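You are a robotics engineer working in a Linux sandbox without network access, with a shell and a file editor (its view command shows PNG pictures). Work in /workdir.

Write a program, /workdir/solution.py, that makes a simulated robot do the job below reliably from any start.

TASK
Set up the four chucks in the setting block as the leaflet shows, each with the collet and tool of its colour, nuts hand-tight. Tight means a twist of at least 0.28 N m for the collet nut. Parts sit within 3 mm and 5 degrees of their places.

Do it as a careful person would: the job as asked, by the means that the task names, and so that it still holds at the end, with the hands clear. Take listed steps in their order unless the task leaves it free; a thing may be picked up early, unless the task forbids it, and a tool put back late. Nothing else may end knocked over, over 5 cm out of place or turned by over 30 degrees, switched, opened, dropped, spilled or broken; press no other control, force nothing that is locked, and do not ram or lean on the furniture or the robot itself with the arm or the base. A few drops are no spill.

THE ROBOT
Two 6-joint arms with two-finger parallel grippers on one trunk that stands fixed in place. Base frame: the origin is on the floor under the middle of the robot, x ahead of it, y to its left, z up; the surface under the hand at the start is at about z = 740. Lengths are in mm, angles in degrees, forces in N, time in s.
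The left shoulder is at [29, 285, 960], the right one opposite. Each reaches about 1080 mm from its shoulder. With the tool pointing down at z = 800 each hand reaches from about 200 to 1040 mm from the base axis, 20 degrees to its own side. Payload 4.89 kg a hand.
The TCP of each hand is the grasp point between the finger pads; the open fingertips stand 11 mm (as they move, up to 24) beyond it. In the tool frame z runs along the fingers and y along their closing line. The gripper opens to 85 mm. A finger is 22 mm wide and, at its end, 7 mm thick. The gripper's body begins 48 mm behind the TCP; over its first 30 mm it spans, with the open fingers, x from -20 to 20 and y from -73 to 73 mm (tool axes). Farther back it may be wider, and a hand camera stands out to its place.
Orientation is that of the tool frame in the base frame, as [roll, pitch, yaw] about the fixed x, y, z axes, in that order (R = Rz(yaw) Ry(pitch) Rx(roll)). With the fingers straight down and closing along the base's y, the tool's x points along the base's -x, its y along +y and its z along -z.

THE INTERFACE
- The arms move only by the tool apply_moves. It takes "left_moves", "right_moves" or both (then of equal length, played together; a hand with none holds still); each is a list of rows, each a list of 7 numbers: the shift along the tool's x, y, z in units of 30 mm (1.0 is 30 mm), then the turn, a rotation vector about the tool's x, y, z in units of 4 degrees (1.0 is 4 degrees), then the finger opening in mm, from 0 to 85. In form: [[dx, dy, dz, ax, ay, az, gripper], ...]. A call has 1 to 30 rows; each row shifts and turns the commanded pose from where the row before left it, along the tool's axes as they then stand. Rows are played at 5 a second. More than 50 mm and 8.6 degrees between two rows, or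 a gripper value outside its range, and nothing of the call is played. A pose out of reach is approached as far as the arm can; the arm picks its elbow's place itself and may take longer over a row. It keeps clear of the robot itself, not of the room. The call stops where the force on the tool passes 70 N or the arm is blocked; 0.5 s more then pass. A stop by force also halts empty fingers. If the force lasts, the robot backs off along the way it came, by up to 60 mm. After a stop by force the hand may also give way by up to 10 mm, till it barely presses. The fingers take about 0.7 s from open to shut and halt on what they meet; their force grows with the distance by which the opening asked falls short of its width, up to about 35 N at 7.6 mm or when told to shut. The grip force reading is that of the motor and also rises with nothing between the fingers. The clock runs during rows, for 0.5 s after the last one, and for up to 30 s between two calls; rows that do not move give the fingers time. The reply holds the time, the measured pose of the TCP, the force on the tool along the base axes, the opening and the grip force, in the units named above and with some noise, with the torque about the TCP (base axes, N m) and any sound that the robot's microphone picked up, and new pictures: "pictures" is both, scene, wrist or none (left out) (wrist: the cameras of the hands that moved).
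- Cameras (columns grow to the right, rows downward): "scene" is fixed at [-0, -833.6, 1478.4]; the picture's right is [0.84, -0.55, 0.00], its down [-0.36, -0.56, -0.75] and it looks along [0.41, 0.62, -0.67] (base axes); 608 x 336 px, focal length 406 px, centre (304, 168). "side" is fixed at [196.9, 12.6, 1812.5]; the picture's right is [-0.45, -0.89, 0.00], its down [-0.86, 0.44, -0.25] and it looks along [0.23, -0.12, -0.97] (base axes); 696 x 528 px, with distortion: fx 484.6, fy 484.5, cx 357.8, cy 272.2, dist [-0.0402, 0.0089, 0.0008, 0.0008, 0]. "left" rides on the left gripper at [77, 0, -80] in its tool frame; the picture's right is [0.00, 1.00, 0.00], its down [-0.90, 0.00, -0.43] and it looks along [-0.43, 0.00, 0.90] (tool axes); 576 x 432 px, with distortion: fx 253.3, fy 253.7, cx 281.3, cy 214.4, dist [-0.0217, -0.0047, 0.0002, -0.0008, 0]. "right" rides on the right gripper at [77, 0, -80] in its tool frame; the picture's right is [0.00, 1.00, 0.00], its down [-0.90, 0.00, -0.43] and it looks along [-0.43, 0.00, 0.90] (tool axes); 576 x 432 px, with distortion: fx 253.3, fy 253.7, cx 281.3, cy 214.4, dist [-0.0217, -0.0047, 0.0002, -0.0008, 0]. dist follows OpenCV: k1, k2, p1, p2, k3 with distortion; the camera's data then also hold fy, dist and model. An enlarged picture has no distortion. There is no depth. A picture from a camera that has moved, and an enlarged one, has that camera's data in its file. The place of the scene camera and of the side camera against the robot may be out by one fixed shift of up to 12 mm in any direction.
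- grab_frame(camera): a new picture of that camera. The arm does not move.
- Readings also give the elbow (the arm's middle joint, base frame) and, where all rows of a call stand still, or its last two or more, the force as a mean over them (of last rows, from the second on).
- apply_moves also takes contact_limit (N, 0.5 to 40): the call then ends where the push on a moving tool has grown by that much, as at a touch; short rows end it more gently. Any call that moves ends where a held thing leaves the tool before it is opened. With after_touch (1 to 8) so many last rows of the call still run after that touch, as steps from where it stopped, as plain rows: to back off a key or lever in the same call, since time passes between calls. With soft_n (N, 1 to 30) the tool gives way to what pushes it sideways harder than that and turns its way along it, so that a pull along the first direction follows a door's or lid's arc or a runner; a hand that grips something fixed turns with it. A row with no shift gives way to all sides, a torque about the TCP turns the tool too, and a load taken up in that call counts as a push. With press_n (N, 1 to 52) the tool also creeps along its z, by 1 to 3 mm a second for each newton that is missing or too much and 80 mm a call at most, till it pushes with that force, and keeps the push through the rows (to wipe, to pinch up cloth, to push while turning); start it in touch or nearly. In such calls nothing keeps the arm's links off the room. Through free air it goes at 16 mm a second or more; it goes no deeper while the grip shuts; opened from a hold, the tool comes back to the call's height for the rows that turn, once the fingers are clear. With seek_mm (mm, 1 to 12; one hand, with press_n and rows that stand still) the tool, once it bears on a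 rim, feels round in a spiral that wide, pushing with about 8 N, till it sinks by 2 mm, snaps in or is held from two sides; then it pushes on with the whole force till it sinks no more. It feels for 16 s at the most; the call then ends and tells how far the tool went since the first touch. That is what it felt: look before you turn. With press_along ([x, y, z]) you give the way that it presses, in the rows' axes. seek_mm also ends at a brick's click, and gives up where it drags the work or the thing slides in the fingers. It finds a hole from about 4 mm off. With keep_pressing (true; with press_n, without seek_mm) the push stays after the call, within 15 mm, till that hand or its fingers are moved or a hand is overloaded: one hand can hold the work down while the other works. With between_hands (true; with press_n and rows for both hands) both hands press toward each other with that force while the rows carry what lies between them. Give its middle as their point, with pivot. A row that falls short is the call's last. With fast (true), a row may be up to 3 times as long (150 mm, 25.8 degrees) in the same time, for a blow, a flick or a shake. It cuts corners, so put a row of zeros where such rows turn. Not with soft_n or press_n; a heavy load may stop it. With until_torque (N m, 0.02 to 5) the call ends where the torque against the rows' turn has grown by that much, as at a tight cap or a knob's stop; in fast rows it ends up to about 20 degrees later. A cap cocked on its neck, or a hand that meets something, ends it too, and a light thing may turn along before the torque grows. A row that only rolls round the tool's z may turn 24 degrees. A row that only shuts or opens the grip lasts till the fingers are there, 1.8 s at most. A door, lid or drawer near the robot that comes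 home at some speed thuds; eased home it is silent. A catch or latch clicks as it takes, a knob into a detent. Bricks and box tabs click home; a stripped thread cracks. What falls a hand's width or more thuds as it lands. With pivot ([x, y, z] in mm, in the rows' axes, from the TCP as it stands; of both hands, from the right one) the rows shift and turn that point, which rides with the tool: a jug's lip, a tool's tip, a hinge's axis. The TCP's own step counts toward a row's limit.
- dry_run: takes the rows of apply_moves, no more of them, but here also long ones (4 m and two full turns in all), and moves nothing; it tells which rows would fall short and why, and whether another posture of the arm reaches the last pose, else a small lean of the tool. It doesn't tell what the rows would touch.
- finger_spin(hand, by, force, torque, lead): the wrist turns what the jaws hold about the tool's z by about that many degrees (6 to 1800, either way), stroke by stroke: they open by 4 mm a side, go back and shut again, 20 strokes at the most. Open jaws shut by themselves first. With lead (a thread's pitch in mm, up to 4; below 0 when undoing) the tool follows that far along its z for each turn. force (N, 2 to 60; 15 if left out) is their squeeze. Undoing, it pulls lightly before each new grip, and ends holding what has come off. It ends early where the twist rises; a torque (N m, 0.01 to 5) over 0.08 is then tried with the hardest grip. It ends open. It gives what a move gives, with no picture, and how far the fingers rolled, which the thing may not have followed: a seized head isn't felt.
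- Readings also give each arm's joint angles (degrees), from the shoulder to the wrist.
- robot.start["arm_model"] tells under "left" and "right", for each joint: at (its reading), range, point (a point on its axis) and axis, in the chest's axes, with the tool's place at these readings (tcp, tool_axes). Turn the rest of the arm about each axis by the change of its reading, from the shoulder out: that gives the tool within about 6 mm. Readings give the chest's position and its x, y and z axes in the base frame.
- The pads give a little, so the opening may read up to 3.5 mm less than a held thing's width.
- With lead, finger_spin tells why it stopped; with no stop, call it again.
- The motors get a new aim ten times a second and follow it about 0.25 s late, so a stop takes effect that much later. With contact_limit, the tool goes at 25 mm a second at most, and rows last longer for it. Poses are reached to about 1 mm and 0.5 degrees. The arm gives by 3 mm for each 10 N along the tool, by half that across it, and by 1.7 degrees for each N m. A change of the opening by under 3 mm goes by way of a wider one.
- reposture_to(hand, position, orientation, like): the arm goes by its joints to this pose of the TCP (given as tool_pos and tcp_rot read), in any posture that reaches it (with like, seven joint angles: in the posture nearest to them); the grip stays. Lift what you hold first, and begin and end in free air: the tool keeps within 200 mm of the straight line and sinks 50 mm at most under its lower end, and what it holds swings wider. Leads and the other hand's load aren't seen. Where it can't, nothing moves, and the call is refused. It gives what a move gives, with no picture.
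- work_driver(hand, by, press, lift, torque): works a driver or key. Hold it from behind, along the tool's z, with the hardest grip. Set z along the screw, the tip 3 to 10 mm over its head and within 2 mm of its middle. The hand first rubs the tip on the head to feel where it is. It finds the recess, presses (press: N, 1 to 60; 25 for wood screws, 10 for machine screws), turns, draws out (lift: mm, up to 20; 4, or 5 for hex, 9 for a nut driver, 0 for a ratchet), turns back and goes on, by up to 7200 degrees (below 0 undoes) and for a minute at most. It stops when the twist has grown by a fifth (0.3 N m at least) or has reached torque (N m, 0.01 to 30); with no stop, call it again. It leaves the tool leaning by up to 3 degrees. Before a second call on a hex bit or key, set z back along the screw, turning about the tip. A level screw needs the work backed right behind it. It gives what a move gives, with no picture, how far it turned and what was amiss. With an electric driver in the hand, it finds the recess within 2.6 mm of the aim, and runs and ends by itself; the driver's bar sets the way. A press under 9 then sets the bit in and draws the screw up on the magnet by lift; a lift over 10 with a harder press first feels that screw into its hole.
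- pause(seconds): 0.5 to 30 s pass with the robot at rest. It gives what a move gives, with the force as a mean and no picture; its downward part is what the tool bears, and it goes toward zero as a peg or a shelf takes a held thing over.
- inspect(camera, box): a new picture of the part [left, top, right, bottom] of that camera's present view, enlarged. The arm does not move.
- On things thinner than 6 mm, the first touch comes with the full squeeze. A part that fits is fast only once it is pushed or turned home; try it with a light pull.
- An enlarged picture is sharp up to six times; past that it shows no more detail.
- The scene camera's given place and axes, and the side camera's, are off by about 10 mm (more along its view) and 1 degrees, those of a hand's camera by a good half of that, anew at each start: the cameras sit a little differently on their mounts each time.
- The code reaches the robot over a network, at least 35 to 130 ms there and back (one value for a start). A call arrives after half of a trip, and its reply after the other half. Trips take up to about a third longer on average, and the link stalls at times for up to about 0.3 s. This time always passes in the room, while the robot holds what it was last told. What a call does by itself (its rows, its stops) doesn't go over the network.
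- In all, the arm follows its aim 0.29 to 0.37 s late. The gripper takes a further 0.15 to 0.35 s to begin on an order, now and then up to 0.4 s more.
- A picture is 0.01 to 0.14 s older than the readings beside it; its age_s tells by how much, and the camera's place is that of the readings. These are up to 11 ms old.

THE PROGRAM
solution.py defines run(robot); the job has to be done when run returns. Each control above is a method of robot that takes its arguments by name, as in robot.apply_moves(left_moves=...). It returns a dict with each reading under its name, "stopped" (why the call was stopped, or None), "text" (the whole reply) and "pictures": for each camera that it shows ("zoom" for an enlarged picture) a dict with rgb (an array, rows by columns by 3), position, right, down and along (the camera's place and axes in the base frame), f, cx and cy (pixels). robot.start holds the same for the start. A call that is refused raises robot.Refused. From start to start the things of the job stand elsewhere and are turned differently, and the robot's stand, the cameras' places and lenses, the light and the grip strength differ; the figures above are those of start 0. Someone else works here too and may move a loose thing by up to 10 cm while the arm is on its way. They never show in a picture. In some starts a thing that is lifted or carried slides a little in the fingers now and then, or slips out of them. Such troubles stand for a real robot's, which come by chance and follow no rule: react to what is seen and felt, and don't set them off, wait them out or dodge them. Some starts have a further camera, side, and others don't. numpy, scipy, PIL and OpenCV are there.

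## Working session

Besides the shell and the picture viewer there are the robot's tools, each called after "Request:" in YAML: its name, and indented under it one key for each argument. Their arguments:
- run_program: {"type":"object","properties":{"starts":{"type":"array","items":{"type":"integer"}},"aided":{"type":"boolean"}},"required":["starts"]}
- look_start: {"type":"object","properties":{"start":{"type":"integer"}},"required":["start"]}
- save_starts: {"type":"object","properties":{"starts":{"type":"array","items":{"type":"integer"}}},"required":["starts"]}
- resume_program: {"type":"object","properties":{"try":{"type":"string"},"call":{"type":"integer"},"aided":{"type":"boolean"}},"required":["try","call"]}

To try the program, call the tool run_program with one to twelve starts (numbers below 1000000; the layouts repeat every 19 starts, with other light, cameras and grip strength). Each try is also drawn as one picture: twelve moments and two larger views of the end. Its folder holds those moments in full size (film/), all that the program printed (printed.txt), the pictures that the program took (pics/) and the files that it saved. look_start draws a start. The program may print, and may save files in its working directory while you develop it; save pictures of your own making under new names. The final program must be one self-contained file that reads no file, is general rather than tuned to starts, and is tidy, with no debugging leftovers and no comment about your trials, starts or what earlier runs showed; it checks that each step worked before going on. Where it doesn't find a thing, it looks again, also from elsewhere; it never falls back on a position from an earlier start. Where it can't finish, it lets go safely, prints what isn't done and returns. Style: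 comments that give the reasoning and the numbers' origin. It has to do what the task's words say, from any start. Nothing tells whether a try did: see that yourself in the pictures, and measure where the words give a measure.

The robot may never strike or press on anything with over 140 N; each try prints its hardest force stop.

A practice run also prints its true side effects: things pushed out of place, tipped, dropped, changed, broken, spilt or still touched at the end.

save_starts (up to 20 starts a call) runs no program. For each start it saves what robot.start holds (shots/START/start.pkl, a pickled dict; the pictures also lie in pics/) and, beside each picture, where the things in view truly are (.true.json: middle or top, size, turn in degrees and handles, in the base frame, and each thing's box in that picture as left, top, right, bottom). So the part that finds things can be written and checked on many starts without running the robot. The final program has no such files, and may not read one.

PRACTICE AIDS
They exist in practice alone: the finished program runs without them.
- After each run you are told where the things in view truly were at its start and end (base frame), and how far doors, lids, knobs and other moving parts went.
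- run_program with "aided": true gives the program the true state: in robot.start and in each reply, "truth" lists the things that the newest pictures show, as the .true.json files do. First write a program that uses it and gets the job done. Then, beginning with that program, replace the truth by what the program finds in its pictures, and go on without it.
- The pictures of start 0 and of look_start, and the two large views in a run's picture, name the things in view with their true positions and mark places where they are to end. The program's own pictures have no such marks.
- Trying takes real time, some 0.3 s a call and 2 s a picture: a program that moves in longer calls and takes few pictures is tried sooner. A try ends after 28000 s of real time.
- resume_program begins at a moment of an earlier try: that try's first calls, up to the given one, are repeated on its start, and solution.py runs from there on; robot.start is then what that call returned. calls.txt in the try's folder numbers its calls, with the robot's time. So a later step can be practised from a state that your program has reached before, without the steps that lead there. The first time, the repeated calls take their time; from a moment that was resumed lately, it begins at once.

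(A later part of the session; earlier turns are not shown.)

```bash
cd /workdir && sed -n 1,560p solution.py
```

```text
"""Set up four tool chucks in their setting block: chuck, collet, nut and tool, then the nuts tight.

The block is found first and serves to calibrate both hand cameras. Every part is a turned shape
with a known profile, so it is found by its colour and located by fitting that profile to edges.
A grip is chosen together with the pose for letting go, so that a lying part is stood up on the way.
Each part is lined up by sight, lowered by feel and checked by sight. Whenever a step does not end
as meant, the hands are freed, the bench is surveyed anew and the step is planned again.

Lengths are in mm, angles in degrees, forces in N and torques in N m.
"""
from contextlib import suppress
from copy import copy
from functools import cache, cached_property
from itertools import chain, product
from operator import itemgetter

import cv2
import numpy as np
from scipy import ndimage
from scipy.optimize import least_squares
from scipy.spatial.transform import Rotation

TABLE = 740.0                       # height of the bench, from the task
X, Y, Z = np.eye(3)
DOWN = np.diag([-1.0, 1.0, -1.0])   # tool axes with the fingers straight down
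COLOURS = ("red", "yellow", "green", "blue")    # T1 to T4 on the leaflet
KINDS = ("chuck", "collet", "nut", "tool")      # in the leaflet's order


class Trouble(Exception):
    """A step did not work as meant; the caller looks again and retries."""


def cheapest(options):
    """Tuples that begin with a cost, in order and without the impossible ones."""
    return sorted((option for option in options if option[0] < np.inf), key=itemgetter(0))


def best_first(finds):
    """Tuples that begin with a score, in order."""
    return sorted(finds, key=itemgetter(0), reverse=True)


# ---------------------------------------------------------------- geometry

def norm(v):
    return np.linalg.norm(v, axis=-1)


def unit(v):
    v = np.asarray(v, float)
    return v / np.maximum(norm(v), 1e-9)[..., None]


def turn(vector):
    """Rotation matrix of a rotation vector given in degrees."""
    return Rotation.from_rotvec(vector, degrees=True).as_matrix()


def turn_vector(matrix):
    return Rotation.from_matrix(matrix).as_rotvec(degrees=True)


def angle(a, b):
    return float(np.degrees(np.arctan2(norm(np.cross(a, b)), np.dot(a, b))))


def swing(a, b):
    """The smallest rotation that takes direction a to direction b."""
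    across = np.cross(a, b)
    return turn((unit(across) if norm(across) > 1e-9 else X) * angle(a, b))


def heading(degrees):
    a = np.radians(degrees)
    return np.stack([np.cos(a), np.sin(a), 0 * a], axis=-1)


def bearing(v):
    return float(np.degrees(np.arctan2(v[1], v[0])))


def wrap(degrees, period=360.0):
    return (degrees + period / 2) % period - period / 2


def ramp(value, zero, one):
    """A soft threshold: 0 at `zero`, 1 at `one`."""
    return np.clip((value - zero) / (one - zero), 0, 1)


class Pose:
    """A frame: its origin p, and its axes as the columns of R."""

    def __init__(self, p=(0, 0, 0), R=np.eye(3)):
        self.p, self.R = np.array(p, float), np.array(R, float)

    def __matmul__(self, other):
        return Pose(self.p + self.R @ other.p, self.R @ other.R)

    @property
    def axis(self):
        return self.R[:, 2]

    def inverse(self):
        return Pose(-self.p @ self.R, self.R.T)

    def outward(self, points):
        return np.asarray(points, float) @ self.R.T + self.p

    def inward(self, points):
        return (np.asarray(points, float) - self.p) @ self.R

    def shifted(self, by):
        return Pose(self.p + by, self.R)

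    def at_height(self, z):
        return Pose([self.p[0], self.p[1], z], self.R)

    def turned(self, matrix, about):
        return Pose(about + matrix @ (self.p - about), matrix @ self.R)


# ---------------------------------------------------------------- the gripper's shape

def fingertip(opening):
    """How far the fingertips stand beyond the TCP.

    They swing on 57.5 mm links, which gives the stated 11 mm when open and 24 mm when shut.
    """
    return np.sqrt(57.5 ** 2 - (opening / 2 - 5.5) ** 2) - 33.0


def finger_boxes(opening):
    """The fingers as boxes (low corner, high corner) in the tool frame, measured by sight and touch."""
    y, tip = opening / 2, fingertip(opening)
    finger = [((-11, y, tip - 38), (11, y + 7.5, tip)),                         # pad
              ((-9, y + 7.5, tip - 42), (9, y + 14, tip - 5)),                  # its back
              ((-20, y, -60), (20, y + 17, tip - 39)),                          # inner link
              ((-14, y + 17, tip - 50), (14, y + 33, tip - 42)),                # outer link, in three steps
              ((-14, y + 17, tip - 66), (14, 45 + 0.66 * y, tip - 50)),
              ((-14, y + 17, -85), (14, 55 + 0.44 * y, tip - 66))]
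    mirrored = [((a[0], -b[1], a[2]), (b[0], -a[1], b[2])) for a, b in finger]
    return np.array(finger + mirrored + [((-20, -68, -100), (20, 68, -55))], float)


@cache
def hand_boxes(opening):
    body = [((-42, -48, -230), (42, 48, -62)),
            ((-54, -28, -150), (-42, 28, -82)),
            ((40, -26, -130), (108, 26, -62))]                                  # the camera and its bracket
    return np.vstack([finger_boxes(opening), body])


@cache
def hand_points(opening):
    """Points on the hand's surface, denser on the fingers."""
    points = []
    for low, high in hand_boxes(opening):
        counts = np.ceil((high - low) / (7.5 if high[2] > 0 else 16)).astype(int)
        grid = np.indices(counts + 1).reshape(3, -1).T / counts
        points.append(low + (high - low) * grid[(grid % 1 == 0).any(axis=1)])
    return np.vstack(points)


class Boxes:
    """A solid made of boxes that share one frame."""

    def __init__(self, pose, boxes):
        self.pose, self.boxes = pose, np.array(boxes, float)

    def gap(self, points):
        p = self.pose.inward(points)[..., None, :]
        return norm(np.maximum(np.maximum(self.boxes[:, 0] - p, p - self.boxes[:, 1]), 0)).min(axis=-1)

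    def hides(self, eye, points):
        eye = self.pose.inward(eye)
        sight = (self.pose.inward(points) - eye)[:, None] + 1e-9
        a, b = (self.boxes[:, 0] - eye) / sight, (self.boxes[:, 1] - eye) / sight
        enter, leave = np.minimum(a, b).max(axis=2), np.maximum(a, b).min(axis=2)
        return ((enter < leave) & (enter < 1) & (leave > 0)).any(axis=1)


# ---------------------------------------------------------------- pictures

MOUNT = Pose([77, 0, -80], turn(Y * -25.4) @ turn(Z * 90))      # a hand camera, as stated


class View:
    """A hand camera's picture, free of distortion, with the pose it was taken from."""

    def __init__(self, picture, arm):
        self.arm, self.opening, self.screens, self.source = arm, arm.opening, [], None
        self.f, self.middle = picture["f"], np.array([picture["cx"], picture["cy"]])
        rgb = np.ascontiguousarray(picture["rgb"], np.uint8)
        if "dist" in picture:
            ideal = np.array([[self.f, 0, self.middle[0]], [0, self.f, self.middle[1]], [0, 0, 1]])
            lens = ideal.copy()
            lens[1, 1] = picture["fy"]
            rgb = cv2.undistort(rgb, lens, np.array(picture["dist"], float), None, ideal)
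        self.size = np.array(rgb.shape[1::-1])
        self.rgb = cv2.GaussianBlur(rgb, (0, 0), 0.7)
        # The picture's axes are finer than the tool's angles. Its place can be 1 mm off the
        # tool's reading, and it is that reading which the arm is steered by.
        axes = np.array([picture[k] for k in ("right", "down", "along")], float).T
        self.reading = Pose(arm.read("tool_pos"), Rotation.from_matrix(axes).as_matrix() @ MOUNT.R.T)

    @property
    def hand(self):
        return self.reading.shifted(self.arm.bias)

    @property
    def eye(self):
        return self.hand @ self.arm.mount

    @cached_property
    def looks(self):
        return self.source.looks if self.source else materials(self)

    def shows(self, material):
        return self.looks[..., material] & self.looks[..., IN_SIGHT]

    def project(self, points):
        q = self.eye.inward(points)
        return q[..., :2] / np.maximum(q[..., 2:], 1) * self.f + self.middle

    def on_level(self, pixels, z):
        """Where the rays through these pixels meet the height z."""
        eye = self.eye
        flat = (np.asarray(pixels, float) - self.middle) / self.f
        ray = flat @ eye.R[:, :2].T + eye.axis
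        return eye.p + ray * (z - eye.p[2]) / np.minimum(ray[..., 2:], -1e-3)

    def frames(self, pixels, margin=3):
        return ((pixels > margin) & (pixels < self.size - 1 - margin)).all(axis=-1)

    def sees(self, points):
        """Whether the points are in the picture, behind neither the fingers nor a screen."""
        seen = self.frames(self.project(points))
        for screen in [Boxes(self.hand, finger_boxes(self.opening) + [[-0.8], [0.8]])] + self.screens:
            seen &= ~screen.hides(self.eye.p, points)
        return seen

    def behind(self, screens):
        """The same view, knowing of further things that stand in the way."""
        view = copy(self)
        view.screens, view.source = self.screens + screens, self
        return view

    def open_mask(self, margin=3.0):
        """1 where the picture shows the room and 0 where it shows the hand."""
        mask = np.pad(np.ones(self.size[::-1] - 4, np.float32), 2)
        corners = np.indices((2, 2, 2)).reshape(3, -1).T
        for low, high in finger_boxes(self.opening):
            box = np.where(corners, high + margin, low - margin)
            fill_hull(mask, self.project(self.hand.outward(box)), 0)
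        return mask


def tones(rgb):
    """In logarithms, exposure and colour cast only add constants; the 10 tames dark grain."""
    return np.log(rgb + np.float32(10))


def fill_hull(image, pixels, value):
    hull = cv2.convexHull(np.round(np.clip(pixels, -4000, 4000) * 8).astype(np.int32))
    cv2.fillConvexPoly(image, hull, value, shift=3)


def sample(image, pixels, border=cv2.BORDER_REPLICATE):
    """The image's values on a two-dimensional array of pixel positions."""
    return np.float32(cv2.remap(image, np.float32(pixels), None, cv2.INTER_LINEAR, borderMode=border))


def level_grid(low, high, step, z):
    x, y = np.meshgrid(np.arange(low[0], high[0], step), np.arange(low[1], high[1], step),
                       indexing="ij")
    return np.dstack([x, y, np.full(x.shape, z, float)])


# ---------------------------------------------------------------- telling materials apart

MATERIALS = COLOURS + ("dark", "steel")
DARK, STEEL, WOOD, IN_SIGHT = 4, 5, 6, 7


def hues(tone):
    return tone[..., ::2] - tone[..., 1:2]


def wood_hue(views, points):
    """The commonest hue at these points of the bench: the wood, as this camera shows it."""
    found = np.vstack([hues(tones(sample(view.rgb, view.project(points)[None])[0]))[view.sees(points)]
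                       for view in views])
    hue = np.median(found, axis=0)
    for _ in range(5):
        hue = np.average(found, axis=0, weights=np.exp(-(norm(found - hue) / 0.12) ** 2))
    return hue


def materials(view):
    """How much each pixel looks like each material, from 0 to 255, and last whether it shows the room.

    Against the wood, grey lies at hue (-0.19, 0.32) and the four paints beyond the limits below.
    Steel mirrors its surroundings, so it may well look like wood.
    """
    tone = tones(view.rgb)
    u, v = np.moveaxis(hues(tone) - view.arm.wood.astype(np.float32), 2, 0)
    woody = (np.hypot(u, v) < 0.08) & (view.rgb[..., 0] > 50)
    shade = float(np.median(tone[woody, 0]) if woody.mean() > 0.03 else np.log(150)) - tone[..., 0]
    red = ramp(u, 0.15, 0.4) * ramp(abs(v - 0.12), 0.45, 0.3)
    yellow = ramp(v, -0.22, -0.45) * ramp(abs(u), 0.3, 0.15)
    green = ramp(-u - 0.6 * v, 0.12, 0.35) * ramp(u, -0.15, -0.3) * ramp(v, 0.4, 0.25)
    blue = ramp(v - u / 2, 0.46, 0.6) * ramp(u, -0.1, -0.2)
    bare = 1 - np.maximum.reduce([red, yellow, green, blue])
    wood = ramp(abs(v + 0.07), 0.3, 0.2) * ramp(u, 0.25, 0.15) * ramp(shade, 0.8, 0.5) * bare
    dark = ramp(shade + np.clip(v, 0, 0.3), 0.25, 0.5) * (1 - wood) * bare
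    steel = bare - wood / 2
    layers = red, yellow, green, blue, dark, steel, wood, view.open_mask()
    return np.dstack([np.uint8(255 * layer) for layer in layers])


# ---------------------------------------------------------------- fitting shapes to edges

# How each material stands out from wood and steel, as weights of the tones R, G and B.
CONTRAST = np.array([(1, -0.6, -0.4), (0.45, 0.45, -0.9), (-0.9, 1, -0.1), (-0.8, 0, 0.8),
                     (-0.6, -0.3, -0.1), (0, 0, 0)])


class Outline:
    """Edge points of a model: where each is, how it runs, which way is out and what lies inside."""

    def __init__(self, table=np.zeros((0, 10))):
        self.table = table

    points = property(lambda self: self.table[:, 0:3])
    tangents = property(lambda self: self.table[:, 3:6])
    outward = property(lambda self: self.table[:, 6:9])
    materials = property(lambda self: self.table[:, 9].astype(int))

    def add(self, points, tangents, outward, material):
        rows = np.empty((len(points), 10))
        rows[:, 0:3], rows[:, 3:6], rows[:, 6:9], rows[:, 9] = points, tangents, outward, material
        self.table = np.vstack([self.table, rows])

    def add_line(self, a, b, outward, material, gap):
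        a, b = np.array(a, float), np.array(b, float)
        n = max(1, round(norm(b - a) / gap))
        self.add(a + np.outer((np.arange(n) + 0.5) / n, b - a), unit(b - a), unit(outward), material)

    def only(self, chosen):
        return Outline(self.table[chosen])

    def thinned(self, most):
        return self.only(slice(None, None, 1 + len(self.table) // most))

    def drawn(self, view, pose):
        """Its pixels, the directions along and out of it there, and the pixels to a mm."""
        world = pose.outward([self.points, self.points + self.tangents / 10, self.points + self.outward / 10])
        pixels, ahead, out = view.project(world)
        along = unit(ahead - pixels)
        across = along[:, ::-1] * (1, -1)
        across *= np.where(((out - pixels) * across).sum(axis=1) < 0, -1, 1)[:, None]
        return pixels, along, across, view.f / max(view.eye.inward(world[0].mean(axis=0))[2], 1)


def find_edges(view, pose, outline, reach):
    """For each outline point, the best edge within `reach` mm across it.

    Returns the visible points, the edges' pixels, their normals, weights from 0 to 1, the pixels
    to a mm and whether a contrast was expected there.
    """
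    outline = outline.only(view.sees(pose.outward(outline.points)))
    points, contrast = outline.points, CONTRAST[outline.materials]
    if len(points) < 5:
        return None
    pixels, along, across, scale = outline.drawn(view, pose)
    span = max(reach * scale, 2.0)
    s = np.arange(-np.ceil(span) - 2.5, np.ceil(span) + 2.6, 0.5)
    line = pixels[:, None] + s[:, None] * across[:, None]
    rgb = sum(sample(view.rgb, line + k * along[:, None]) for k in (-1.5, 0, 1.5)) / 3
    # The steepest change gives the place; the change of tone tells whether it is the right edge.
    slope, s = norm(rgb[:, 5:-3] - rgb[:, 3:-5]), s[4:-4]
    fall = np.einsum("nsc,nc->ns", tones(rgb[:, :-8]) - tones(rgb[:, 8:]), contrast)
    marked = contrast.any(axis=1)
    merit = slope * np.where(marked[:, None], ramp(fall, 0.04, 0.3), 0.5)
    peak = (slope[:, 1:-1] >= slope[:, :-2]) & (slope[:, 1:-1] > slope[:, 2:])
    merit = merit[:, 1:-1] * peak
    best = (merit * np.exp(-0.5 * (s[1:-1] / span) ** 2)).argmax(axis=1)
    n = np.arange(len(best))
    a, b, c = (slope[n, best + k] for k in range(3))
    offset = s[best + 1] + np.clip(0.25 * (a - c) / np.minimum(a - 2 * b + c, -1e-6), -0.25, 0.25)
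    weight = ramp(merit[n, best], 2.0, 10.0)        # grey levels a pixel; grain stays under 2
    return points, pixels + offset[:, None] * across, across, weight, scale, marked


def fit_edges(outline_from, place, spread, views, reaches, x=None):
    """Move a model until its outline lies on the pictures' edges.

    `place` turns the unknowns into the model's pose and `spread` says how far each may stray.
    Returns the pose and the share of the marked outline that found its edge.
    """
    spread = np.array(spread, float)
    x = 0 * spread if x is None else x.copy()
    for reach in reaches:
        pose = place(x)
        found = [(view, find_edges(view, pose, outline_from(pose.inward(view.eye.p)), reach))
                 for view in views]
        found = [(view, *edges) for view, edges in found if edges]
        if not found:
            return pose, 0.0
        weight = np.concatenate([f[4] for f in found])
        marked = np.concatenate([f[6] for f in found])
        # An edge is good to a third of the search width, and to half a pixel at best.
        slack = np.concatenate([np.full(len(f[1]), max(reach * f[5] / 3, 0.5)) for f in found])

        def misses(x):
            pose = place(x)
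            return np.concatenate([((view.project(pose.outward(points)) - pixels) * across).sum(axis=1)
                                   for view, points, pixels, across, *_ in found]) / slack

        miss = misses(x)
        slopes = np.array([(misses(x + 0.01 * e) - miss) / 0.01 for e in np.eye(len(x))]).T
        change = 0 * x
        for _ in range(6):
            # Neighbouring points err together, so about five of them count as one.
            w = weight / (1 + (miss + slopes @ change) ** 2) / 5
            change = -np.linalg.solve(slopes.T @ (slopes * w[:, None]) + np.diag(spread ** -2),
                                      slopes.T @ (w * miss) + x / spread ** 2)
        x += change
    on_edge = (abs(miss + slopes @ change) < 2) & (weight > 0.1)
    return place(x), float(on_edge[marked].sum() / max(marked.sum(), 20))


# ---------------------------------------------------------------- the parts' shapes

class Shape:
    """A turned part. Its frame has the origin at the foot and z along the axis, as it is fitted.

    The profile lists corners (height, radius, material of the stretch that follows).
    """

    def __init__(self, kind, colour, profile, seat, hold, lying):
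        self.kind, self.colour = kind, colour
        self.name = f"{colour} {kind}" if colour else kind
        self.z, self.r = np.array([corner[:2] for corner in profile], float).T
        self.materials = np.array([MATERIALS.index(corner[2]) for corner in profile[:-1]])
        self.length, self.radius = self.z.max(), self.r.max()
        self.seat = seat        # the foot's height above the block's top when in place
        self.hold = hold        # the stretch of the axis where the pads may grip
        self.lying = lying      # tilts in which it comes to rest on its side
        self.width = 2 * self.radius_at(np.linspace(*hold, 9)).max()
        self.mark = self.materials.min()        # what it is spotted by: its colour, or being dark
        marked = np.flatnonzero(self.materials[:-1] == self.mark)[0]
        self.mark_height = (self.z[marked] + self.z[marked + 2]) / 2 if colour else self.length / 2
        run = np.stack([np.diff(self.z), np.diff(self.r)], axis=1)
        self.run = unit(run)
        counts = np.where(abs(run[:, 0]) > 1.5, np.ceil(norm(run) / 2), 0).astype(int)
        self.stretch = np.repeat(np.arange(len(run)), counts)
        self.share = np.concatenate([(np.arange(n) + 0.5) / n for n in counts])
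        counts = np.clip(self.r[1:-1] * 3, 8, 48).astype(int)
        self.corner = np.repeat(np.arange(1, len(run)), counts)
        self.spoke = heading(np.concatenate([np.arange(n) * 360 / n for n in counts]))

    def radius_at(self, z):
        return np.interp(z, self.z + 1e-6 * np.arange(len(self.z)), self.r, left=0, right=0)

    def outline(self, eye):
        """The silhouette and the borders between materials, as seen from `eye` (part frame)."""
        dz, dr = self.run.T
        # Flanks: the two lines on each cone along which the sight grazes it.
        k = self.stretch
        graze = (self.r[k] + dr[k] / dz[k] * (eye[2] - self.z[k])) / max(norm(eye[:2]), 1e-6)
        k, share, graze = (a[abs(graze) < 1] for a in (k, self.share, graze))
        spoke = heading(bearing(eye) + np.degrees(np.r_[np.arccos(graze), -np.arccos(graze)]))
        k, share = np.tile(k, 2), np.tile(share, 2)
        z, r = ((a[k] + share * (a[k + 1] - a[k]))[:, None] for a in (self.z, self.r))
        outline = Outline()
        outline.add(r * spoke + z * Z, dr[k, None] * spoke + dz[k, None] * Z, spoke, self.materials[k])

        # Rims: where one of two stretches faces away, or where the material changes.
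        k, spoke = self.corner, self.spoke
        points = self.r[k, None] * spoke + self.z[k, None] * Z
        out, up = spoke @ eye - self.r[k], eye[2] - self.z[k]
        below, above = (dz[j] * out - dr[j] * up > 0 for j in (k - 1, k))
        convex = dr[k - 1] * dz[k] > dz[k - 1] * dr[k]
        lower, upper = self.materials[k - 1], self.materials[k]
        inside = np.where(below & (~above | (lower < upper)), k - 1, k)
        away = (dr[inside, None] * spoke + dz[inside, None] * Z) * np.where(inside < k, 1, -1)[:, None]
        shown = ((below != above) & convex) | (below & above & (lower != upper))
        outline.add(points[shown], np.cross(Z, spoke[shown]), away[shown], self.materials[inside[shown]])
        return outline.only(~self.hides(eye, outline.points))

    def hides(self, eye, points):
        """Test each sight line at the height of every corner and where it comes nearest the axis."""
        sight = eye - points + 1e-9
        nearest = -(points * sight)[:, :2].sum(axis=1) / norm(sight[:, :2]) ** 2
        t = np.c_[(self.z - points[:, 2:]) / sight[:, 2:], nearest]
        cut = points[:, None] + t[..., None] * sight[:, None]
        solid = np.c_[np.tile(self.r, (len(t), 1)), self.radius_at(cut[:, -1, 2])]
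        return ((t > 1e-4) & (t < 1) & (norm(cut[..., :2]) < solid - 0.1)).any(axis=1)

    @cached_property
    def surface(self):
        z = np.linspace(0.1, self.length - 0.1, int(self.length / 4))[:, None, None]
        return (z * Z + self.radius_at(z) * heading(np.arange(0, 360, 30))).reshape(-1, 3)

    def placed(self, mark, axis):
        return Pose(mark - axis * self.mark_height, swing(Z, axis))

    def resting(self, xy, tilt, azimuth=0.0):
        """Its pose with the mark over xy and its lowest point on the bench."""
        R = turn(Z * azimuth) @ turn(Y * tilt)
        return Pose(np.r_[xy[:2] - R[:2, 2] * self.mark_height, TABLE - self.lowest(R[2, 2])], R)

    def lowest(self, rise):
        """Height of its lowest point over the foot's middle, given the axis' upward part."""
        return (self.z * rise - self.r * np.sqrt(max(1 - rise ** 2, 0))).min()


# The profiles were measured in enlarged pictures; they agree with a BT30 chuck for ER25 collets.

def chuck(colour):
    profile = [(0, 0, "dark"), (0, 4, "dark"), (1.2, 5.5, "dark"), (4.5, 5.5, "dark"), (6.5, 3.3, "dark"),
               (12.2, 3.3, "dark"), (12.2, 8.2, "dark"), (16.8, 8.2, "steel"), (66, 15.9, "dark"),
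               (66, 23, "dark"), (70.5, 23, "dark"), (72.5, 19.5, "dark"), (74.5, 19.5, "dark"),
               (77, 23, "dark"), (81.6, 23, "dark"), (82, 16.85, colour), (91, 16.85, colour),
               (91, 15.85, "steel"), (112.8, 15.85, "steel"), (114, 15, "steel"), (114, 0)]
    return Shape("chuck", colour, profile, seat=-66, hold=(93, 113), lying=(76, 90, 102))


def collet(colour, bore):
    profile = [(0, 0, "steel"), (0, 8.9, "steel"), (19.5, 11.95, colour), (27.7, 13.05, colour),
               (34, 10.7, colour), (34, bore / 2 + 1.2, "steel"), (34, 0)]
    return Shape("collet", colour, profile, seat=25, hold=(23, 31), lying=(82,))


def tool(colour, shank, working_end, hold=(42, 52), lying=(86, 94)):
    r = shank / 2
    profile = [(0, 0, "steel"), (0, r, "steel"), (41, r, colour), (41, r + 3, colour),
               (52.6, r + 3, colour)] + working_end
    return Shape("tool", colour, profile, seat=25, hold=hold, lying=lying)


CHUCKS = [chuck(colour) for colour in COLOURS]
COLLETS = [collet(colour, bore) for colour, bore in zip(COLOURS, (6, 8, 10, 12))]
NUT = Shape("nut", None, [(0, 0, "dark"), (0, 19.8, "dark"), (1.3, 20.9, "dark"), (23, 20.9, "dark"),
                          (25, 19.3, "dark"), (25, 0)], seat=44, hold=(3, 23), lying=(90,))
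STYLUS = tool("red", 6, [(53, 2.7, "steel"), (56, 1.5, "steel"), (84.4, 1.5, "red"), (86, 2.8, "red"),
                         (88, 2.8, "red"), (90, 1, "red"), (90, 0)])
DRILL = tool("yellow", 8, [(53, 4, "yellow"), (97.8, 4, "yellow"), (100, 0)])
REAMER = tool("green", 10, [(53, 5, "steel"), (96, 5, "steel"), (97, 4, "steel"), (97, 0)])
COUNTERSINK = tool("blue", 12, [(53, 5.5, "steel"), (60, 5.5, "steel"), (63, 10.5, "steel"),
                                (70.5, 10.5, "steel"), (80, 0)], hold=(62, 71), lying=(86,))
TOOLS = [STYLUS, DRILL, REAMER, COUNTERSINK]


# ---------------------------------------------------------------- the setting block

class Block(Boxes):
```

```bash
cd /workdir && sed -n 561,1100p solution.py
```

```text
    """The setting block. Its frame lies mid-way on the socket rings' top, y toward socket T1."""

    TOP = TABLE + 72.0
    PITCH = 78.0
    KEY = 5.5

    def __init__(self, pose):
        body, foot_plate = ((-34, -156, -72), (34, 156, -3.3)), ((-38, -176, -72), (38, 176, -68))
        super().__init__(pose, (body, foot_plate))

    def socket(self, k):
        return self.pose.outward([0, (1.5 - k) * self.PITCH, 0])

    @classmethod
    def spot(cls, view, around=None):
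        """Match the block's top (dark holes and keys on a light face) in one view."""
        step = 2.0
        if around is None:
            grid, yaws = level_grid((150, -800), (1150, 800), step, cls.TOP), np.arange(-42, 43, 2)
        else:
            grid = level_grid(around.p - 200, around.p + 200, step, cls.TOP)
            yaws = [bearing(around.R[:, 0])]
        pixels = view.project(grid)
        valid = sample(view.open_mask(), pixels, cv2.BORDER_CONSTANT)
        # The blue channel sets the light grey block off against both holes and wood.
        shade = tones(sample(view.rgb, pixels)[..., 2])
        shade = (shade - cv2.blur(shade * valid, (41, 41)) / (cv2.blur(valid, (41, 41)) + 1e-3)) * valid
        best = (-1, None)
        for yaw in yaws:
            R = turn(Z * yaw)
            x, y, _ = np.moveaxis(level_grid((-170, -170), (171, 171), step, 0) @ R, 2, 0)
            face = ((abs(x) < 32) & (abs(y) < 150)).astype(np.float32)
            y = wrap(y - cls.PITCH / 2, cls.PITCH)
            light = (np.hypot(x, y) > 17) & ((abs(x) > 7) | (abs(y) > 26))
            pattern = ((light - light[face > 0].mean()) * face).astype(np.float32)
            # The added grain keeps plain surfaces from matching by chance.
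            energy = cv2.matchTemplate(shade ** 2 + 0.01, face, cv2.TM_CCORR)
            match = cv2.matchTemplate(shade, pattern, cv2.TM_CCORR) / np.sqrt(energy * (pattern ** 2).sum())
            i, j = np.unravel_index(match.argmax(), match.shape)
            if match[i, j] > best[0]:
                best = (match[i, j], Pose(grid[i + 85, j + 85], R))
        return best

    @classmethod
    def outline(cls, eye):
        """The block's crisp edges as seen from `eye` (block frame): long edges and key tops."""
        outline = Outline()
        for x in (-34.1, 34.1):
            outline.add_line([x, -140, -3.2], [x, 140, -3.2], X * x, STEEL, gap=5)
        for y in (np.arange(4) - 1.5) * cls.PITCH:
            for key in (Y * (y - 22), Y * (y + 22)):
                for out, half, wide in ((X, 7.25, 4), (-X, 7.25, 4), (Y, 4, 7.25), (-Y, 4, 7.25)):
                    middle, along = key + out * half, np.cross(out, Z) * (wide - 1.5)
                    # Where a key's side faces the camera, its outline is its foot, not its top.
                    middle[2] = 0 if (eye - middle) @ out > 0 else cls.KEY
                    outline.add_line(middle - along, middle + along, out, DARK, gap=1.2)
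            # Only the near side of a socket's mouth is crisp; the far side shades off into the bore.
            rim = heading(np.r_[-48:49:6, 132:229:6])
            rim = rim[rim @ unit(eye - Y * y) > -0.15]
            outline.add(Y * y + 16.9 * rim, np.cross(rim, Z), rim, DARK)
        return outline


def calibrate(block, views):
    """Fit the block's pose, each camera's seat and the second arm's offset to views of the block."""
    arms = list(dict.fromkeys(view.arm for view in views))
    rough = block.pose
    # What the task says of the cameras' seats (6 mm, 0.6 degrees) bounds the fit.
    spread = np.r_[50, 50, 1, 10, np.tile([6, 6, 6, 0.8, 0.8, 0.8, 1, 1, 1], len(arms))]

    def place(x):
        block.pose = Pose(rough.p + x[:3], turn(Z * x[3]) @ rough.R)
        for arm, own in zip(arms, x[4:].reshape(-1, 9)):
            arm.mount, arm.bias = MOUNT @ Pose(own[:3], turn(own[3:6])), own[6:].copy()
        return block.pose

    # The cameras start up to 10 mm out, too far for edges, so whole matches come first.
    place(0 * spread)
    marks = []
    for view in views:
        seen = Block.spot(view, rough)[1]
        middle = seen.inward(view.on_level(view.size / 2, Block.TOP))
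        marks.append((view, middle, view.size / 2))

    def misses(x):
        pose = place(x)
        return np.concatenate([(view.on_level(pixel, pose.p[2]) - pose.outward(mark))[:2]
                               for view, mark, pixel in marks] + [x / spread, x[3:4]])

    x = least_squares(misses, 0 * spread, loss="soft_l1").x
    return fit_edges(Block.outline, place, spread, views, (3, 2.5, 2, 1.5, 1, 1, 0.7, 0.7), x)[1]


# ---------------------------------------------------------------- finding loose parts

def agreement(view, outline, pose, shifts=np.zeros((1, 3)), copies=1):
    """How well a view bears an outline out, for each shift and each of the outline's copies.

    Returns the support and the count of its points, apart for coloured, dark and steel edges.
    """
    pixels, _, across, scale = outline.drawn(view, pose)
    middle = pose.outward(outline.points.mean(axis=0))
    pixels = pixels + (view.project(middle + shifts) - view.project(middle))[:, None]

    def probe(distance):
        x, y = np.moveaxis(np.clip(pixels + distance * across + 0.5, 0, view.size - 1).astype(int), 2, 0)
        index = y * view.size[0] + x
        layers = [view.looks.take(index * (IN_SIGHT + 1) + k) / 255 for k in (outline.materials, WOOD, IN_SIGHT)]
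        return layers + [tones(view.rgb.reshape(-1, 3).take(index, axis=0))]

    inner, _, seen, tone = probe(-max(1.8, 1.5 * scale))
    outer, wood, seen_too, other_tone = probe(max(2.2, 2 * scale))
    group = np.maximum(outline.materials - DARK + 1, 0)
    # A grey edge counts for most against the wood, since fixtures are full of grey edges.
    edge = ramp(norm(tone - other_tone), 0.06, 0.25) * (1 + wood) / 2
    support = inner * np.where(group == 0, 1 - outer, edge)
    sums = (np.stack([support, 0 * support + 1]) * seen * seen_too).reshape(2, len(shifts), copies, -1)
    return sums @ np.eye(3)[group[:sums.shape[3]]]


def overall(support, count):
    weight = ramp(count, 0, 8) * (1, 1, 0.5)
    return (weight * support / np.maximum(count, 1)).sum(axis=-1) / np.maximum(weight.sum(axis=-1), 1)


def likeness(shape, pose, views, shifts=np.zeros((1, 3))):
    """How much the views look like the shape in this pose, from 0 to 1, for each of the shifts."""
    sums = np.zeros((2, len(shifts), 1, 3))
    for view in views:
        outline = shape.outline(pose.inward(view.eye.p))
        outline = outline.only(view.sees(pose.outward(outline.points)))
        if len(outline.table):
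            sums += agreement(view, outline, pose, shifts)
    return overall(*sums).squeeze()[()]


def blobs(shape, view):
    """Middles of the patches that have the look and about the size of the shape's mark."""
    mask = (view.shows(shape.mark) > 127).astype(np.uint8)
    scale = view.f / (view.eye.p[2] - TABLE - 25)
    if not shape.colour:
        # A nut's patch can merge with other dark things, but stays a bulge of its own.
        depth = cv2.distanceTransform(ndimage.binary_fill_holes(mask).astype(np.uint8), cv2.DIST_L2, 5) / scale
        peak = depth >= ndimage.maximum_filter(depth, int(14 * scale))
        mask = (peak & (depth > 8) & (depth < 36)).astype(np.uint8)
    _, labels, stats, middles = cv2.connectedComponentsWithStats(mask)
    area = stats[:, cv2.CC_STAT_AREA] / (scale * 2 * shape.radius_at(shape.mark_height)) ** 2
    fits = (area > (0.07 if shape.colour else 0)) & (area < 5) & (norm(stats[:, 2:4]) < 100 * scale)
    # A patch that runs out of sight may be the plug of a long cable.
    fits[labels[ndimage.minimum_filter(view.looks[..., IN_SIGHT], 3) == 0]] = False
    return middles[fits & view.sees(view.on_level(np.nan_to_num(middles), TABLE))]


def nearest_views(views, point, most):
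    views = [view for view in views if view.frames(view.project(point), 12)
             and view.looks[(*view.project(point)[::-1].astype(int), IN_SIGHT)]]
    return sorted(views, key=lambda view: norm(view.eye.p - point) / view.f)[:most]


def refine(shape, pose, views, reaches, shift=4.0, lift=2.0, swivel=8.0, tip=4.0):
    """Fit a part's pose to the views; the last four say how far it may be out (mm, degrees)."""
    mark = pose.outward(Z * shape.mark_height)
    across = unit(np.cross(Z, pose.axis) + 1e-6 * X)
    if abs(pose.axis[2]) > 0.9:
        swivel = tip

    def place(x):
        return pose.turned(turn(across * x[3] + np.cross(pose.axis, across) * x[4]), mark).shifted(x[:3])

    return fit_edges(shape.outline, place, (shift, shift, lift, tip, swivel), views, reaches)


def search(shape, views, allowed):
    """Likely poses of a shape that rests on the bench, as (likeness, pose), best first."""
    reach = 16 if shape.kind == "chuck" else 5
    guesses = []
    # Tools cannot stand on their tips, and which way up a nut is shows only from near by.
    for tilt in (0,) + (180,) * (shape.kind in ("chuck", "collet")) + shape.lying:
        standing = tilt in (0, 180)
        azimuths = [0] if standing else np.arange(0, 360, 10)
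        span, step = (reach, 2.5) if standing else (reach / 2, reach / 2)
        shifts = level_grid((-span, -span), (span + 1, span + 1), step, 0).reshape(-1, 3)
        height = shape.resting(0 * X, tilt).outward(Z * shape.mark_height)[2]
        seeds = np.vstack([view.on_level(blobs(shape, view), height) for view in views])
        seeds = seeds[allowed(seeds)]
        # A lying part looks much the same from anywhere above, so one fan of outlines serves.
        fan = Outline()
        top = shape.outline(shape.resting(0 * X, tilt).inward(Z * (TABLE + 400))).thinned(90)
        for pose in (shape.resting(0 * X, tilt, azimuth) for azimuth in azimuths):
            fan.add(pose.outward(top.points), top.tangents @ pose.R.T, top.outward @ pose.R.T, top.materials)
        while len(seeds):
            same = norm(seeds - seeds[0]) < 4 + reach / 2
            seed, seeds = seeds[same].mean(axis=0), seeds[~same]
            chosen, pose = nearest_views(views, seed, 6 if standing else 3), shape.resting(seed, tilt)
            if len(chosen) < 2:
                continue
            scores = overall(*sum(
                agreement(view, shape.outline(pose.inward(view.eye.p)), pose, shifts) if standing else
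                agreement(view, fan, Pose(seed * (1, 1, 0)), shifts, len(azimuths)) for view in chosen))
            i, j = np.unravel_index(scores.argmax(), scores.shape)
            guesses.append((scores[i, j], seed + shifts[i], tilt, azimuths[j]))

    found, tried = [], []
    for score, mark, tilt, azimuth in best_first(guesses):
        if score < 0.3 or len(tried) >= (5 if shape.colour else 14):
            break
        pose = shape.resting(mark, tilt, azimuth)
        if any(norm(mark - other) < 12 and angle(pose.axis, axis) < 40 for other, axis in tried):
            continue
        tried += [(mark, pose.axis)]
        chosen = nearest_views(views, mark, 6)
        pose, _ = refine(shape, pose, chosen, (5, 4, 3), tip=0.5 if tilt in (0, 180) else 6)
        found.append((likeness(shape, pose, chosen), pose))
    return best_first(found)


def sightings(shape, views, allowed):
    """Points at any height where several views agree on a patch like the shape's mark, best first."""
    patches = [blobs(shape, view) for view in views]
    points = np.vstack([view.on_level(pixels, TABLE + z)
                        for view, pixels in zip(views, patches) for z in range(6, 180, 3)])
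    points = points[allowed(points)]
    votes, voters = np.zeros((2, len(points)))
    for view, pixels in zip(views, patches):
        miss = norm(view.project(points)[:, None] - pixels).min(axis=1, initial=1e3)
        votes += np.exp(-(miss * norm(points - view.eye.p) / view.f / (2 + shape.radius / 2)) ** 2)
        voters += view.sees(points)
    scores, found = (votes - 1) / (voters + 1), []
    while scores.max(initial=0) > 0.1:
        found.append(points[scores.argmax()])
        scores[norm((points - found[-1]) * (1, 1, 0.4)) < 25] = 0
    return found


def orient(shape, mark, views):
    """The best (likeness, pose) for a shape whose mark is about here, however it is turned."""
    cube = np.array(list(product((-1, 0, 1), repeat=3)), float)

    def scored(mark, axis, step):
        scores = likeness(shape, shape.placed(mark, axis), views, cube * step)
        return scores.max(), mark + cube[scores.argmax()] * step, axis

    def narrowed(_, mark, axis):
        for degrees, step in ((12, 3), (8, 2), (4, 1)):
            cone = unit(Z + np.radians(degrees) * heading(np.arange(0, 360, 60))) @ swing(Z, axis).T
            _, mark, axis = best_first(scored(mark, each, step) for each in [axis, *cone])[0]
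        pose, _ = refine(shape, shape.placed(mark, axis), views, (3, 2, 1.5, 1), lift=4, tip=8)
        return likeness(shape, pose, views), pose

    # Directions about 22 degrees apart, and then a closer search round the six best that differ.
    axes = [turn(Z * azimuth) @ turn(Y * tilt) @ Z for tilt in np.arange(0, 181, 22.5)
            for azimuth in np.linspace(0, 360, 1 + int(15 * np.sin(np.radians(tilt))), endpoint=False)]
    starts = []
    for start in best_first(scored(mark, axis, 1 + shape.radius / 5) for axis in axes):
        if len(starts) < 6 and all(angle(start[2], other[2]) > 35 for other in starts):
            starts.append(start)
    return best_first(narrowed(*start) for start in starts)[0]


def nut_top(pose, view):
    """How much a nut's end looks like its top, with the small hole (8 mm radius; the thread has 16)."""
    face = pose.outward(Z * NUT.length + np.arange(5, 18.1, 0.5)[:, None, None] * heading(np.arange(0, 360, 10)))
    facing = unit(view.eye.p - face[0, 0]) @ pose.axis
    tone = tones(sample(view.rgb, view.project(face)))
    edges = norm(tone[3:] - tone[:-3]).clip(0, 0.3) * view.sees(face[-1])
    # The inner circle outdoes the outer one by 0.2 on the top face and by -0.07 on the other.
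    return (facing > 0.2) * facing * ((edges[:8].max(axis=0) - edges[-8:].max(axis=0)).mean() - 0.04)


def flutes(pose, view):
    """How much the reamer's working end looks striped along its length."""
    across = unit(np.cross(pose.axis, view.eye.p - pose.p))
    rod = pose.outward(np.outer(np.arange(62, 84), Z))
    tone = tones(sample(view.rgb, view.project(rod[:, None] + np.outer(np.arange(-3.5, 3.6, 0.5), across))))
    ripple = (tone[:, 4:] - 2 * tone[:, 2:-2] + tone[:, :-4]).mean(axis=(0, 2))
    # The flutes ripple by 0.3 and more, the smooth shank by about 0.1.
    return view.sees(rod).all() * (abs(ripple).mean() - 0.2)


def right_way_round(shape, pose, views):
    """A nut and the reamer have much the same outline either way round, so their surface decides."""
    sign = {NUT: nut_top, REAMER: flutes}.get(shape)
    flipped = pose @ Pose(Z * 2 * shape.mark_height, turn(X * 180))
    return max(pose, flipped, key=lambda end: sum(sign(end, view) for view in views)) if sign else pose


# ---------------------------------------------------------------- what is in the way

class Part:
    """A part of the job and where it was last seen."""

    def __init__(self, shape, pose):
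        self.shape, self.pose = shape, pose

    @property
    def mark(self):
        return self.pose.outward(Z * self.shape.mark_height)

    @property
    def handle(self):
        return self.pose.outward(Z * np.mean(self.shape.hold))

    @property
    def standing(self):
        return self.pose.axis[2] > 0.995

    @property
    def on_end(self):
        return abs(self.pose.axis[2]) > 0.9

    @property
    def swings(self):
        """Whether its weight may swivel it in the fingers as it is lifted."""
        return self.shape.kind == "chuck" and self.pose.axis[2] < 0.9

    @property
    def lift(self):
        """The first move once it is gripped: just clear, or until it could hang straight."""
        return Z * (105 if self.swings else 24)

    @property
    def surface(self):
        return self.pose.outward(self.shape.surface)

    @property
    def bottom(self):
        return self.pose.p[2] + self.shape.lowest(self.pose.axis[2])

    def lies_in(self, thing):
        return thing.gap(self.mark[None])[0] < 2

    def hides(self, eye, points):
        eye, points = self.pose.inward(eye), self.pose.inward(points)
        half = self.shape.length / 2
        near = norm(np.cross(unit(points - eye), Z * half - eye)) < half + self.shape.radius
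        if near.any():
            near[near] = self.shape.hides(eye, points[near])
        return near

    def gap(self, points, most=30.0):
        """Distance from the points to the part, taken as a stack of discs, up to a limit."""
        q = self.pose.inward(points)
        gap = np.full(q.shape[:-1], most, float)
        near = norm(q - Z * q[..., 2:].clip(0, self.shape.length)) < self.shape.radius + most
        z = np.linspace(0, self.shape.length - 0.1, 24)
        beside = np.maximum(norm(q[near, :2])[:, None] - self.shape.radius_at(z + 0.05), 0)
        gap[near] = np.hypot(beside, q[near, 2:] - z).min(axis=1, initial=most)
        return gap


class Terrain:
    """An upper bound for the height of the fixtures: space is free where wood was seen through it."""

    STEP = 4.0

    def __init__(self, block, views, parts):
        self.block = block
        # The area is the bench as far as the survey shows it; the leaflets are 265 mm tall.
        self.low = np.r_[block.pose.p[:2] - (400, 680), TABLE]
        ground = level_grid(self.low, block.pose.p + (300, 680, 0), self.STEP, TABLE)
        levels = np.arange(0, 280, self.STEP)
        bare = np.any([sample(view.shows(WOOD), view.project(ground), cv2.BORDER_CONSTANT) > 127
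                       for view in views], axis=0)
        self.front = ground[np.argmax(bare.mean(axis=1) > 0.6), 0, 0]       # the bench's near edge
        free = np.zeros((len(levels), *bare.shape), bool)
        for view in views:
            pixels = np.dstack(np.meshgrid(*map(np.arange, view.size)))
            floor = (view.on_level(pixels, TABLE)[..., 0] < self.front + 10) * view.looks[..., IN_SIGHT]
            seen = cv2.erode(np.maximum(view.shows(WOOD), floor), np.ones((3, 3)))
            lens = np.array([[view.f, 0, view.middle[0]], [0, view.f, view.middle[1]], Z]) @ view.eye.R.T
            for k, z in enumerate(levels):
                plane = lens @ np.array([Y * self.STEP, X * self.STEP, self.low + Z * z - view.eye.p]).T
                free[k] |= cv2.warpPerspective(seen, plane, bare.shape[::-1],
                                               flags=cv2.WARP_INVERSE_MAP | cv2.INTER_LINEAR) > 127
        free[-1] = True
        height = levels[free.argmax(axis=0)]
        # The block and the parts have exact models, so their rough hulls are taken out.
        x, y, _ = np.moveaxis(block.pose.inward(ground), 2, 0)
        height[(ground[..., 0] < self.front + 10) | ((abs(x) < 46) & (abs(y) < 176))] = 0
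        whole = ndimage.grey_closing(height, 5)         # wood also shows through a rack's holes
        for part in parts:
            fill_hull(height, self.cells_under(part.surface, 7), 0)
        height = np.minimum(ndimage.grey_closing(height, (5, 11)), whole)       # the rack under a tool
        labels, count = ndimage.label(height > 0)
        for k in range(1, count + 1):
            patch = labels == k
            tall = np.argwhere(patch & (height == levels[-1]))
            if len(tall) > 300:
                # A leaflet's print may pass for wood, the yellow and orange of the neighbours' most of all.
                if abs(y[patch]).min() > 200:
                    tall = np.argwhere(patch & (ground[..., 0] >= ground[tall[:, 0].min(), 0, 0]))
                fill_hull(height, tall[:, ::-1], levels[-1])
            elif abs(y[patch]).max() < 600:
                # Racks are flat-topped: their hull is true at its eaves and only rises inward.
                height[patch] = np.percentile(height[patch], 30) + 4
        # No wood shows in front of the block's leaflet, but it leans back by over 20 degrees.
        behind = (x > 40) & (abs(y) < 330)
        ramped = 2.5 * self.STEP * np.cumsum(behind & (height > 0), axis=0) + 15
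        self.height = np.where(behind, np.minimum(height, ramped), height)
        # Distances within each level, and then to the levels below, as far as 100 mm.
        flat = np.dstack([cv2.distanceTransform(np.uint8(z >= self.height), cv2.DIST_L2, 5).clip(0, 25)
                          for z in levels])
        self.distance = flat.copy()
        for k in range(1, 25):
            np.minimum(self.distance[..., k:], np.hypot(flat[..., :-k], k), out=self.distance[..., k:])

    def cells_under(self, points, margin):
        wide = points[:, None] + margin * heading(np.arange(0, 360, 30))
        return (wide.reshape(-1, 3) - self.low)[:, 1::-1] / self.STEP

    def gap(self, points):
        """Distance from the points to the nearest fixture."""
        cells = np.moveaxis((points - self.low) / self.STEP, -1, 0)
        rough = ndimage.map_coordinates(self.distance, cells, order=1, cval=25) * self.STEP
        return np.minimum(rough, self.block.gap(points))

    def skyline(self, parts):
        """A function for the height to stay above in travel, with 20 mm to spare sideways."""
        sky = ndimage.grey_dilation(self.height, 11)
        block = self.block.pose.outward(list(product((-34, 34), (-156, 156), (Block.KEY,))))
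        for points in [block] + [part.surface for part in parts]:
            layer = np.zeros_like(sky)
            fill_hull(layer, self.cells_under(points, 20), points[:, 2].max() - TABLE)
            sky = np.maximum(sky, layer)
        return lambda points: TABLE + ndimage.map_coordinates(
            sky, ((points - self.low) / self.STEP).T[:2], order=0, mode="nearest")


# ---------------------------------------------------------------- the arms

def lean_and_yaw(R):
    """Split tool axes into a lean (rotation vector) and a yaw from straight down."""
    lean = swing(-Z, R[:, 2])
    return turn_vector(lean), bearing((lean.T @ R @ DOWN)[:, 0])


def tool_axes(yaw, lean=(0, 0, 0)):
    return turn(np.array(lean, float)) @ turn(Z * yaw) @ DOWN


def look_pose(target, distance, yaw, slope, off_axis=0.0):
    """The tool's pose when its camera sees the target `slope` degrees below the horizontal.

    The fingers hide all from 11 degrees beyond the optical axis on, so the target is put
    `off_axis` degrees to the other side of it.
    """
    R = turn(Z * yaw) @ turn(Y * (slope - off_axis - 64.6)) @ DOWN
    sight = turn(Z * yaw) @ turn(Y * slope) @ X
    return Pose(target - distance * sight - R @ MOUNT.p, R)


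def steps(start, waypoints, mm=45.0, degrees=8.2):
    """Poses along straight pieces through the waypoints, no farther apart than a row may go."""
    poses = []
    for end in waypoints:
        twist = turn_vector(start.R.T @ end.R)
        n = int(max(1, np.ceil(norm(end.p - start.p) / mm), np.ceil(norm(twist) / degrees)))
        poses += [Pose(start.p + (end.p - start.p) * k / n, start.R @ turn(twist * k / n))
                  for k in range(1, n + 1)]
        start = end
    return poses


class Linkage:
    """An arm's joints, to judge reach and the wrist's room before anything moves."""

    def __init__(self, model, chest):
        live = [k for k, (low, high) in enumerate(model["range"]) if high > low]
        self.home = np.array(model["at"])[live]
        self.limits = np.array(model["range"])[live]
        self.points = chest.outward(model["point"])[live]
        self.axes = unit(np.array(model["axis"])[live] @ chest.R.T)
        self.tool = chest @ Pose(model["tcp"], np.array(model["tool_axes"]).T)

    def forward(self, joints):
        frame, points, axes = Pose(), [], []
        turns = turn(self.axes * (joints - self.home)[:, None])
        for point, axis, R in zip(self.points, self.axes, turns):
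            points.append(frame.outward(point))
            axes.append(frame.R @ axis)
            frame = frame @ Pose(point - R @ point, R)
        return frame @ self.tool, np.array(points), np.array(axes)

    def solve(self, pose):
        """Joint angles and joint places for a pose, in the start's posture; None if out of reach."""
        base = self.points[0]
        wrist = self.tool.inward(self.points[4])
        swung = wrap(bearing(pose.outward(wrist * Z) - base) - bearing(self.tool.p - base))
        yawed = lean_and_yaw(pose.R)[1] - lean_and_yaw(self.tool.R)[1]
        joints = self.home.copy()
        joints[0] += swung * self.axes[0, 2]
        joints[5] += wrap(yawed - swung) * self.axes[5, 2]
        for _ in range(25):
            tool, points, axes = self.forward(joints)
            # A radian is weighed as 300 mm, about the length of the hand.
            miss = np.r_[pose.p - tool.p, 300 * np.radians(turn_vector(pose.R @ tool.R.T))]
            if norm(miss) < 0.5:
                joints[5] = wrap(joints[5])
                spare = np.minimum(joints - self.limits[:, 0], self.limits[:, 1] - joints)
                # A nearly straight elbow follows badly, hence the 20 degrees.
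                return (joints, points) if spare.min() > 3 and joints[2] > 20 else None
            jacobian = np.hstack([np.cross(axes, tool.p - points), 300 * axes]).T
            step = np.degrees(np.linalg.solve(jacobian.T @ jacobian + 25 * np.eye(6), jacobian.T @ miss))
            joints += step * min(1, 25 / abs(step).max())
        return None

    def yaw(self, pose):
        """The pose's yaw, counted so that going from one to another never crosses the wrist's stop."""
        yaw = lean_and_yaw(pose.R)[1]
        solved = self.solve(pose)
        near = bearing(pose.p - self.points[0])
        if solved:
            near = lean_and_yaw(self.tool.R)[1] + (solved[0] - self.home)[[0, 5]] @ self.axes[[0, 5], 2]
        return near + wrap(yaw - near)


class Arm:
    """One arm: its readings, its commanded pose, its camera and what it holds."""

    def __init__(self, robot, name):
        self.robot, self.name, self.reply = robot, name, robot.start
        self.side = 1 if name == "left" else -1
        chest = Pose(robot.start["chest position"], np.array(robot.start["chest axes"]).T)
        self.linkage = Linkage(robot.start["arm_model"][name], chest)
        self.mount = MOUNT              # the camera's true seat, found by calibration
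        self.bias = np.zeros(3)         # from this arm's readings to the frame common to both
        self.wood = np.zeros(2)         # the bench's hue in this camera
        self.aim, self.doubt = self.pose, 1.0       # the commanded pose and its variance
        self.grip = 85
        self.held = None                # a Part whose pose is given in the tool frame

    def read(self, what):
        return np.array(self.reply[f"{self.name}_{what}"], float)

    @property
    def pose(self):
        R = Rotation.from_euler("xyz", self.read("tcp_rot"), degrees=True).as_matrix()
        return Pose(self.read("tool_pos") + self.bias, R)

    @property
```

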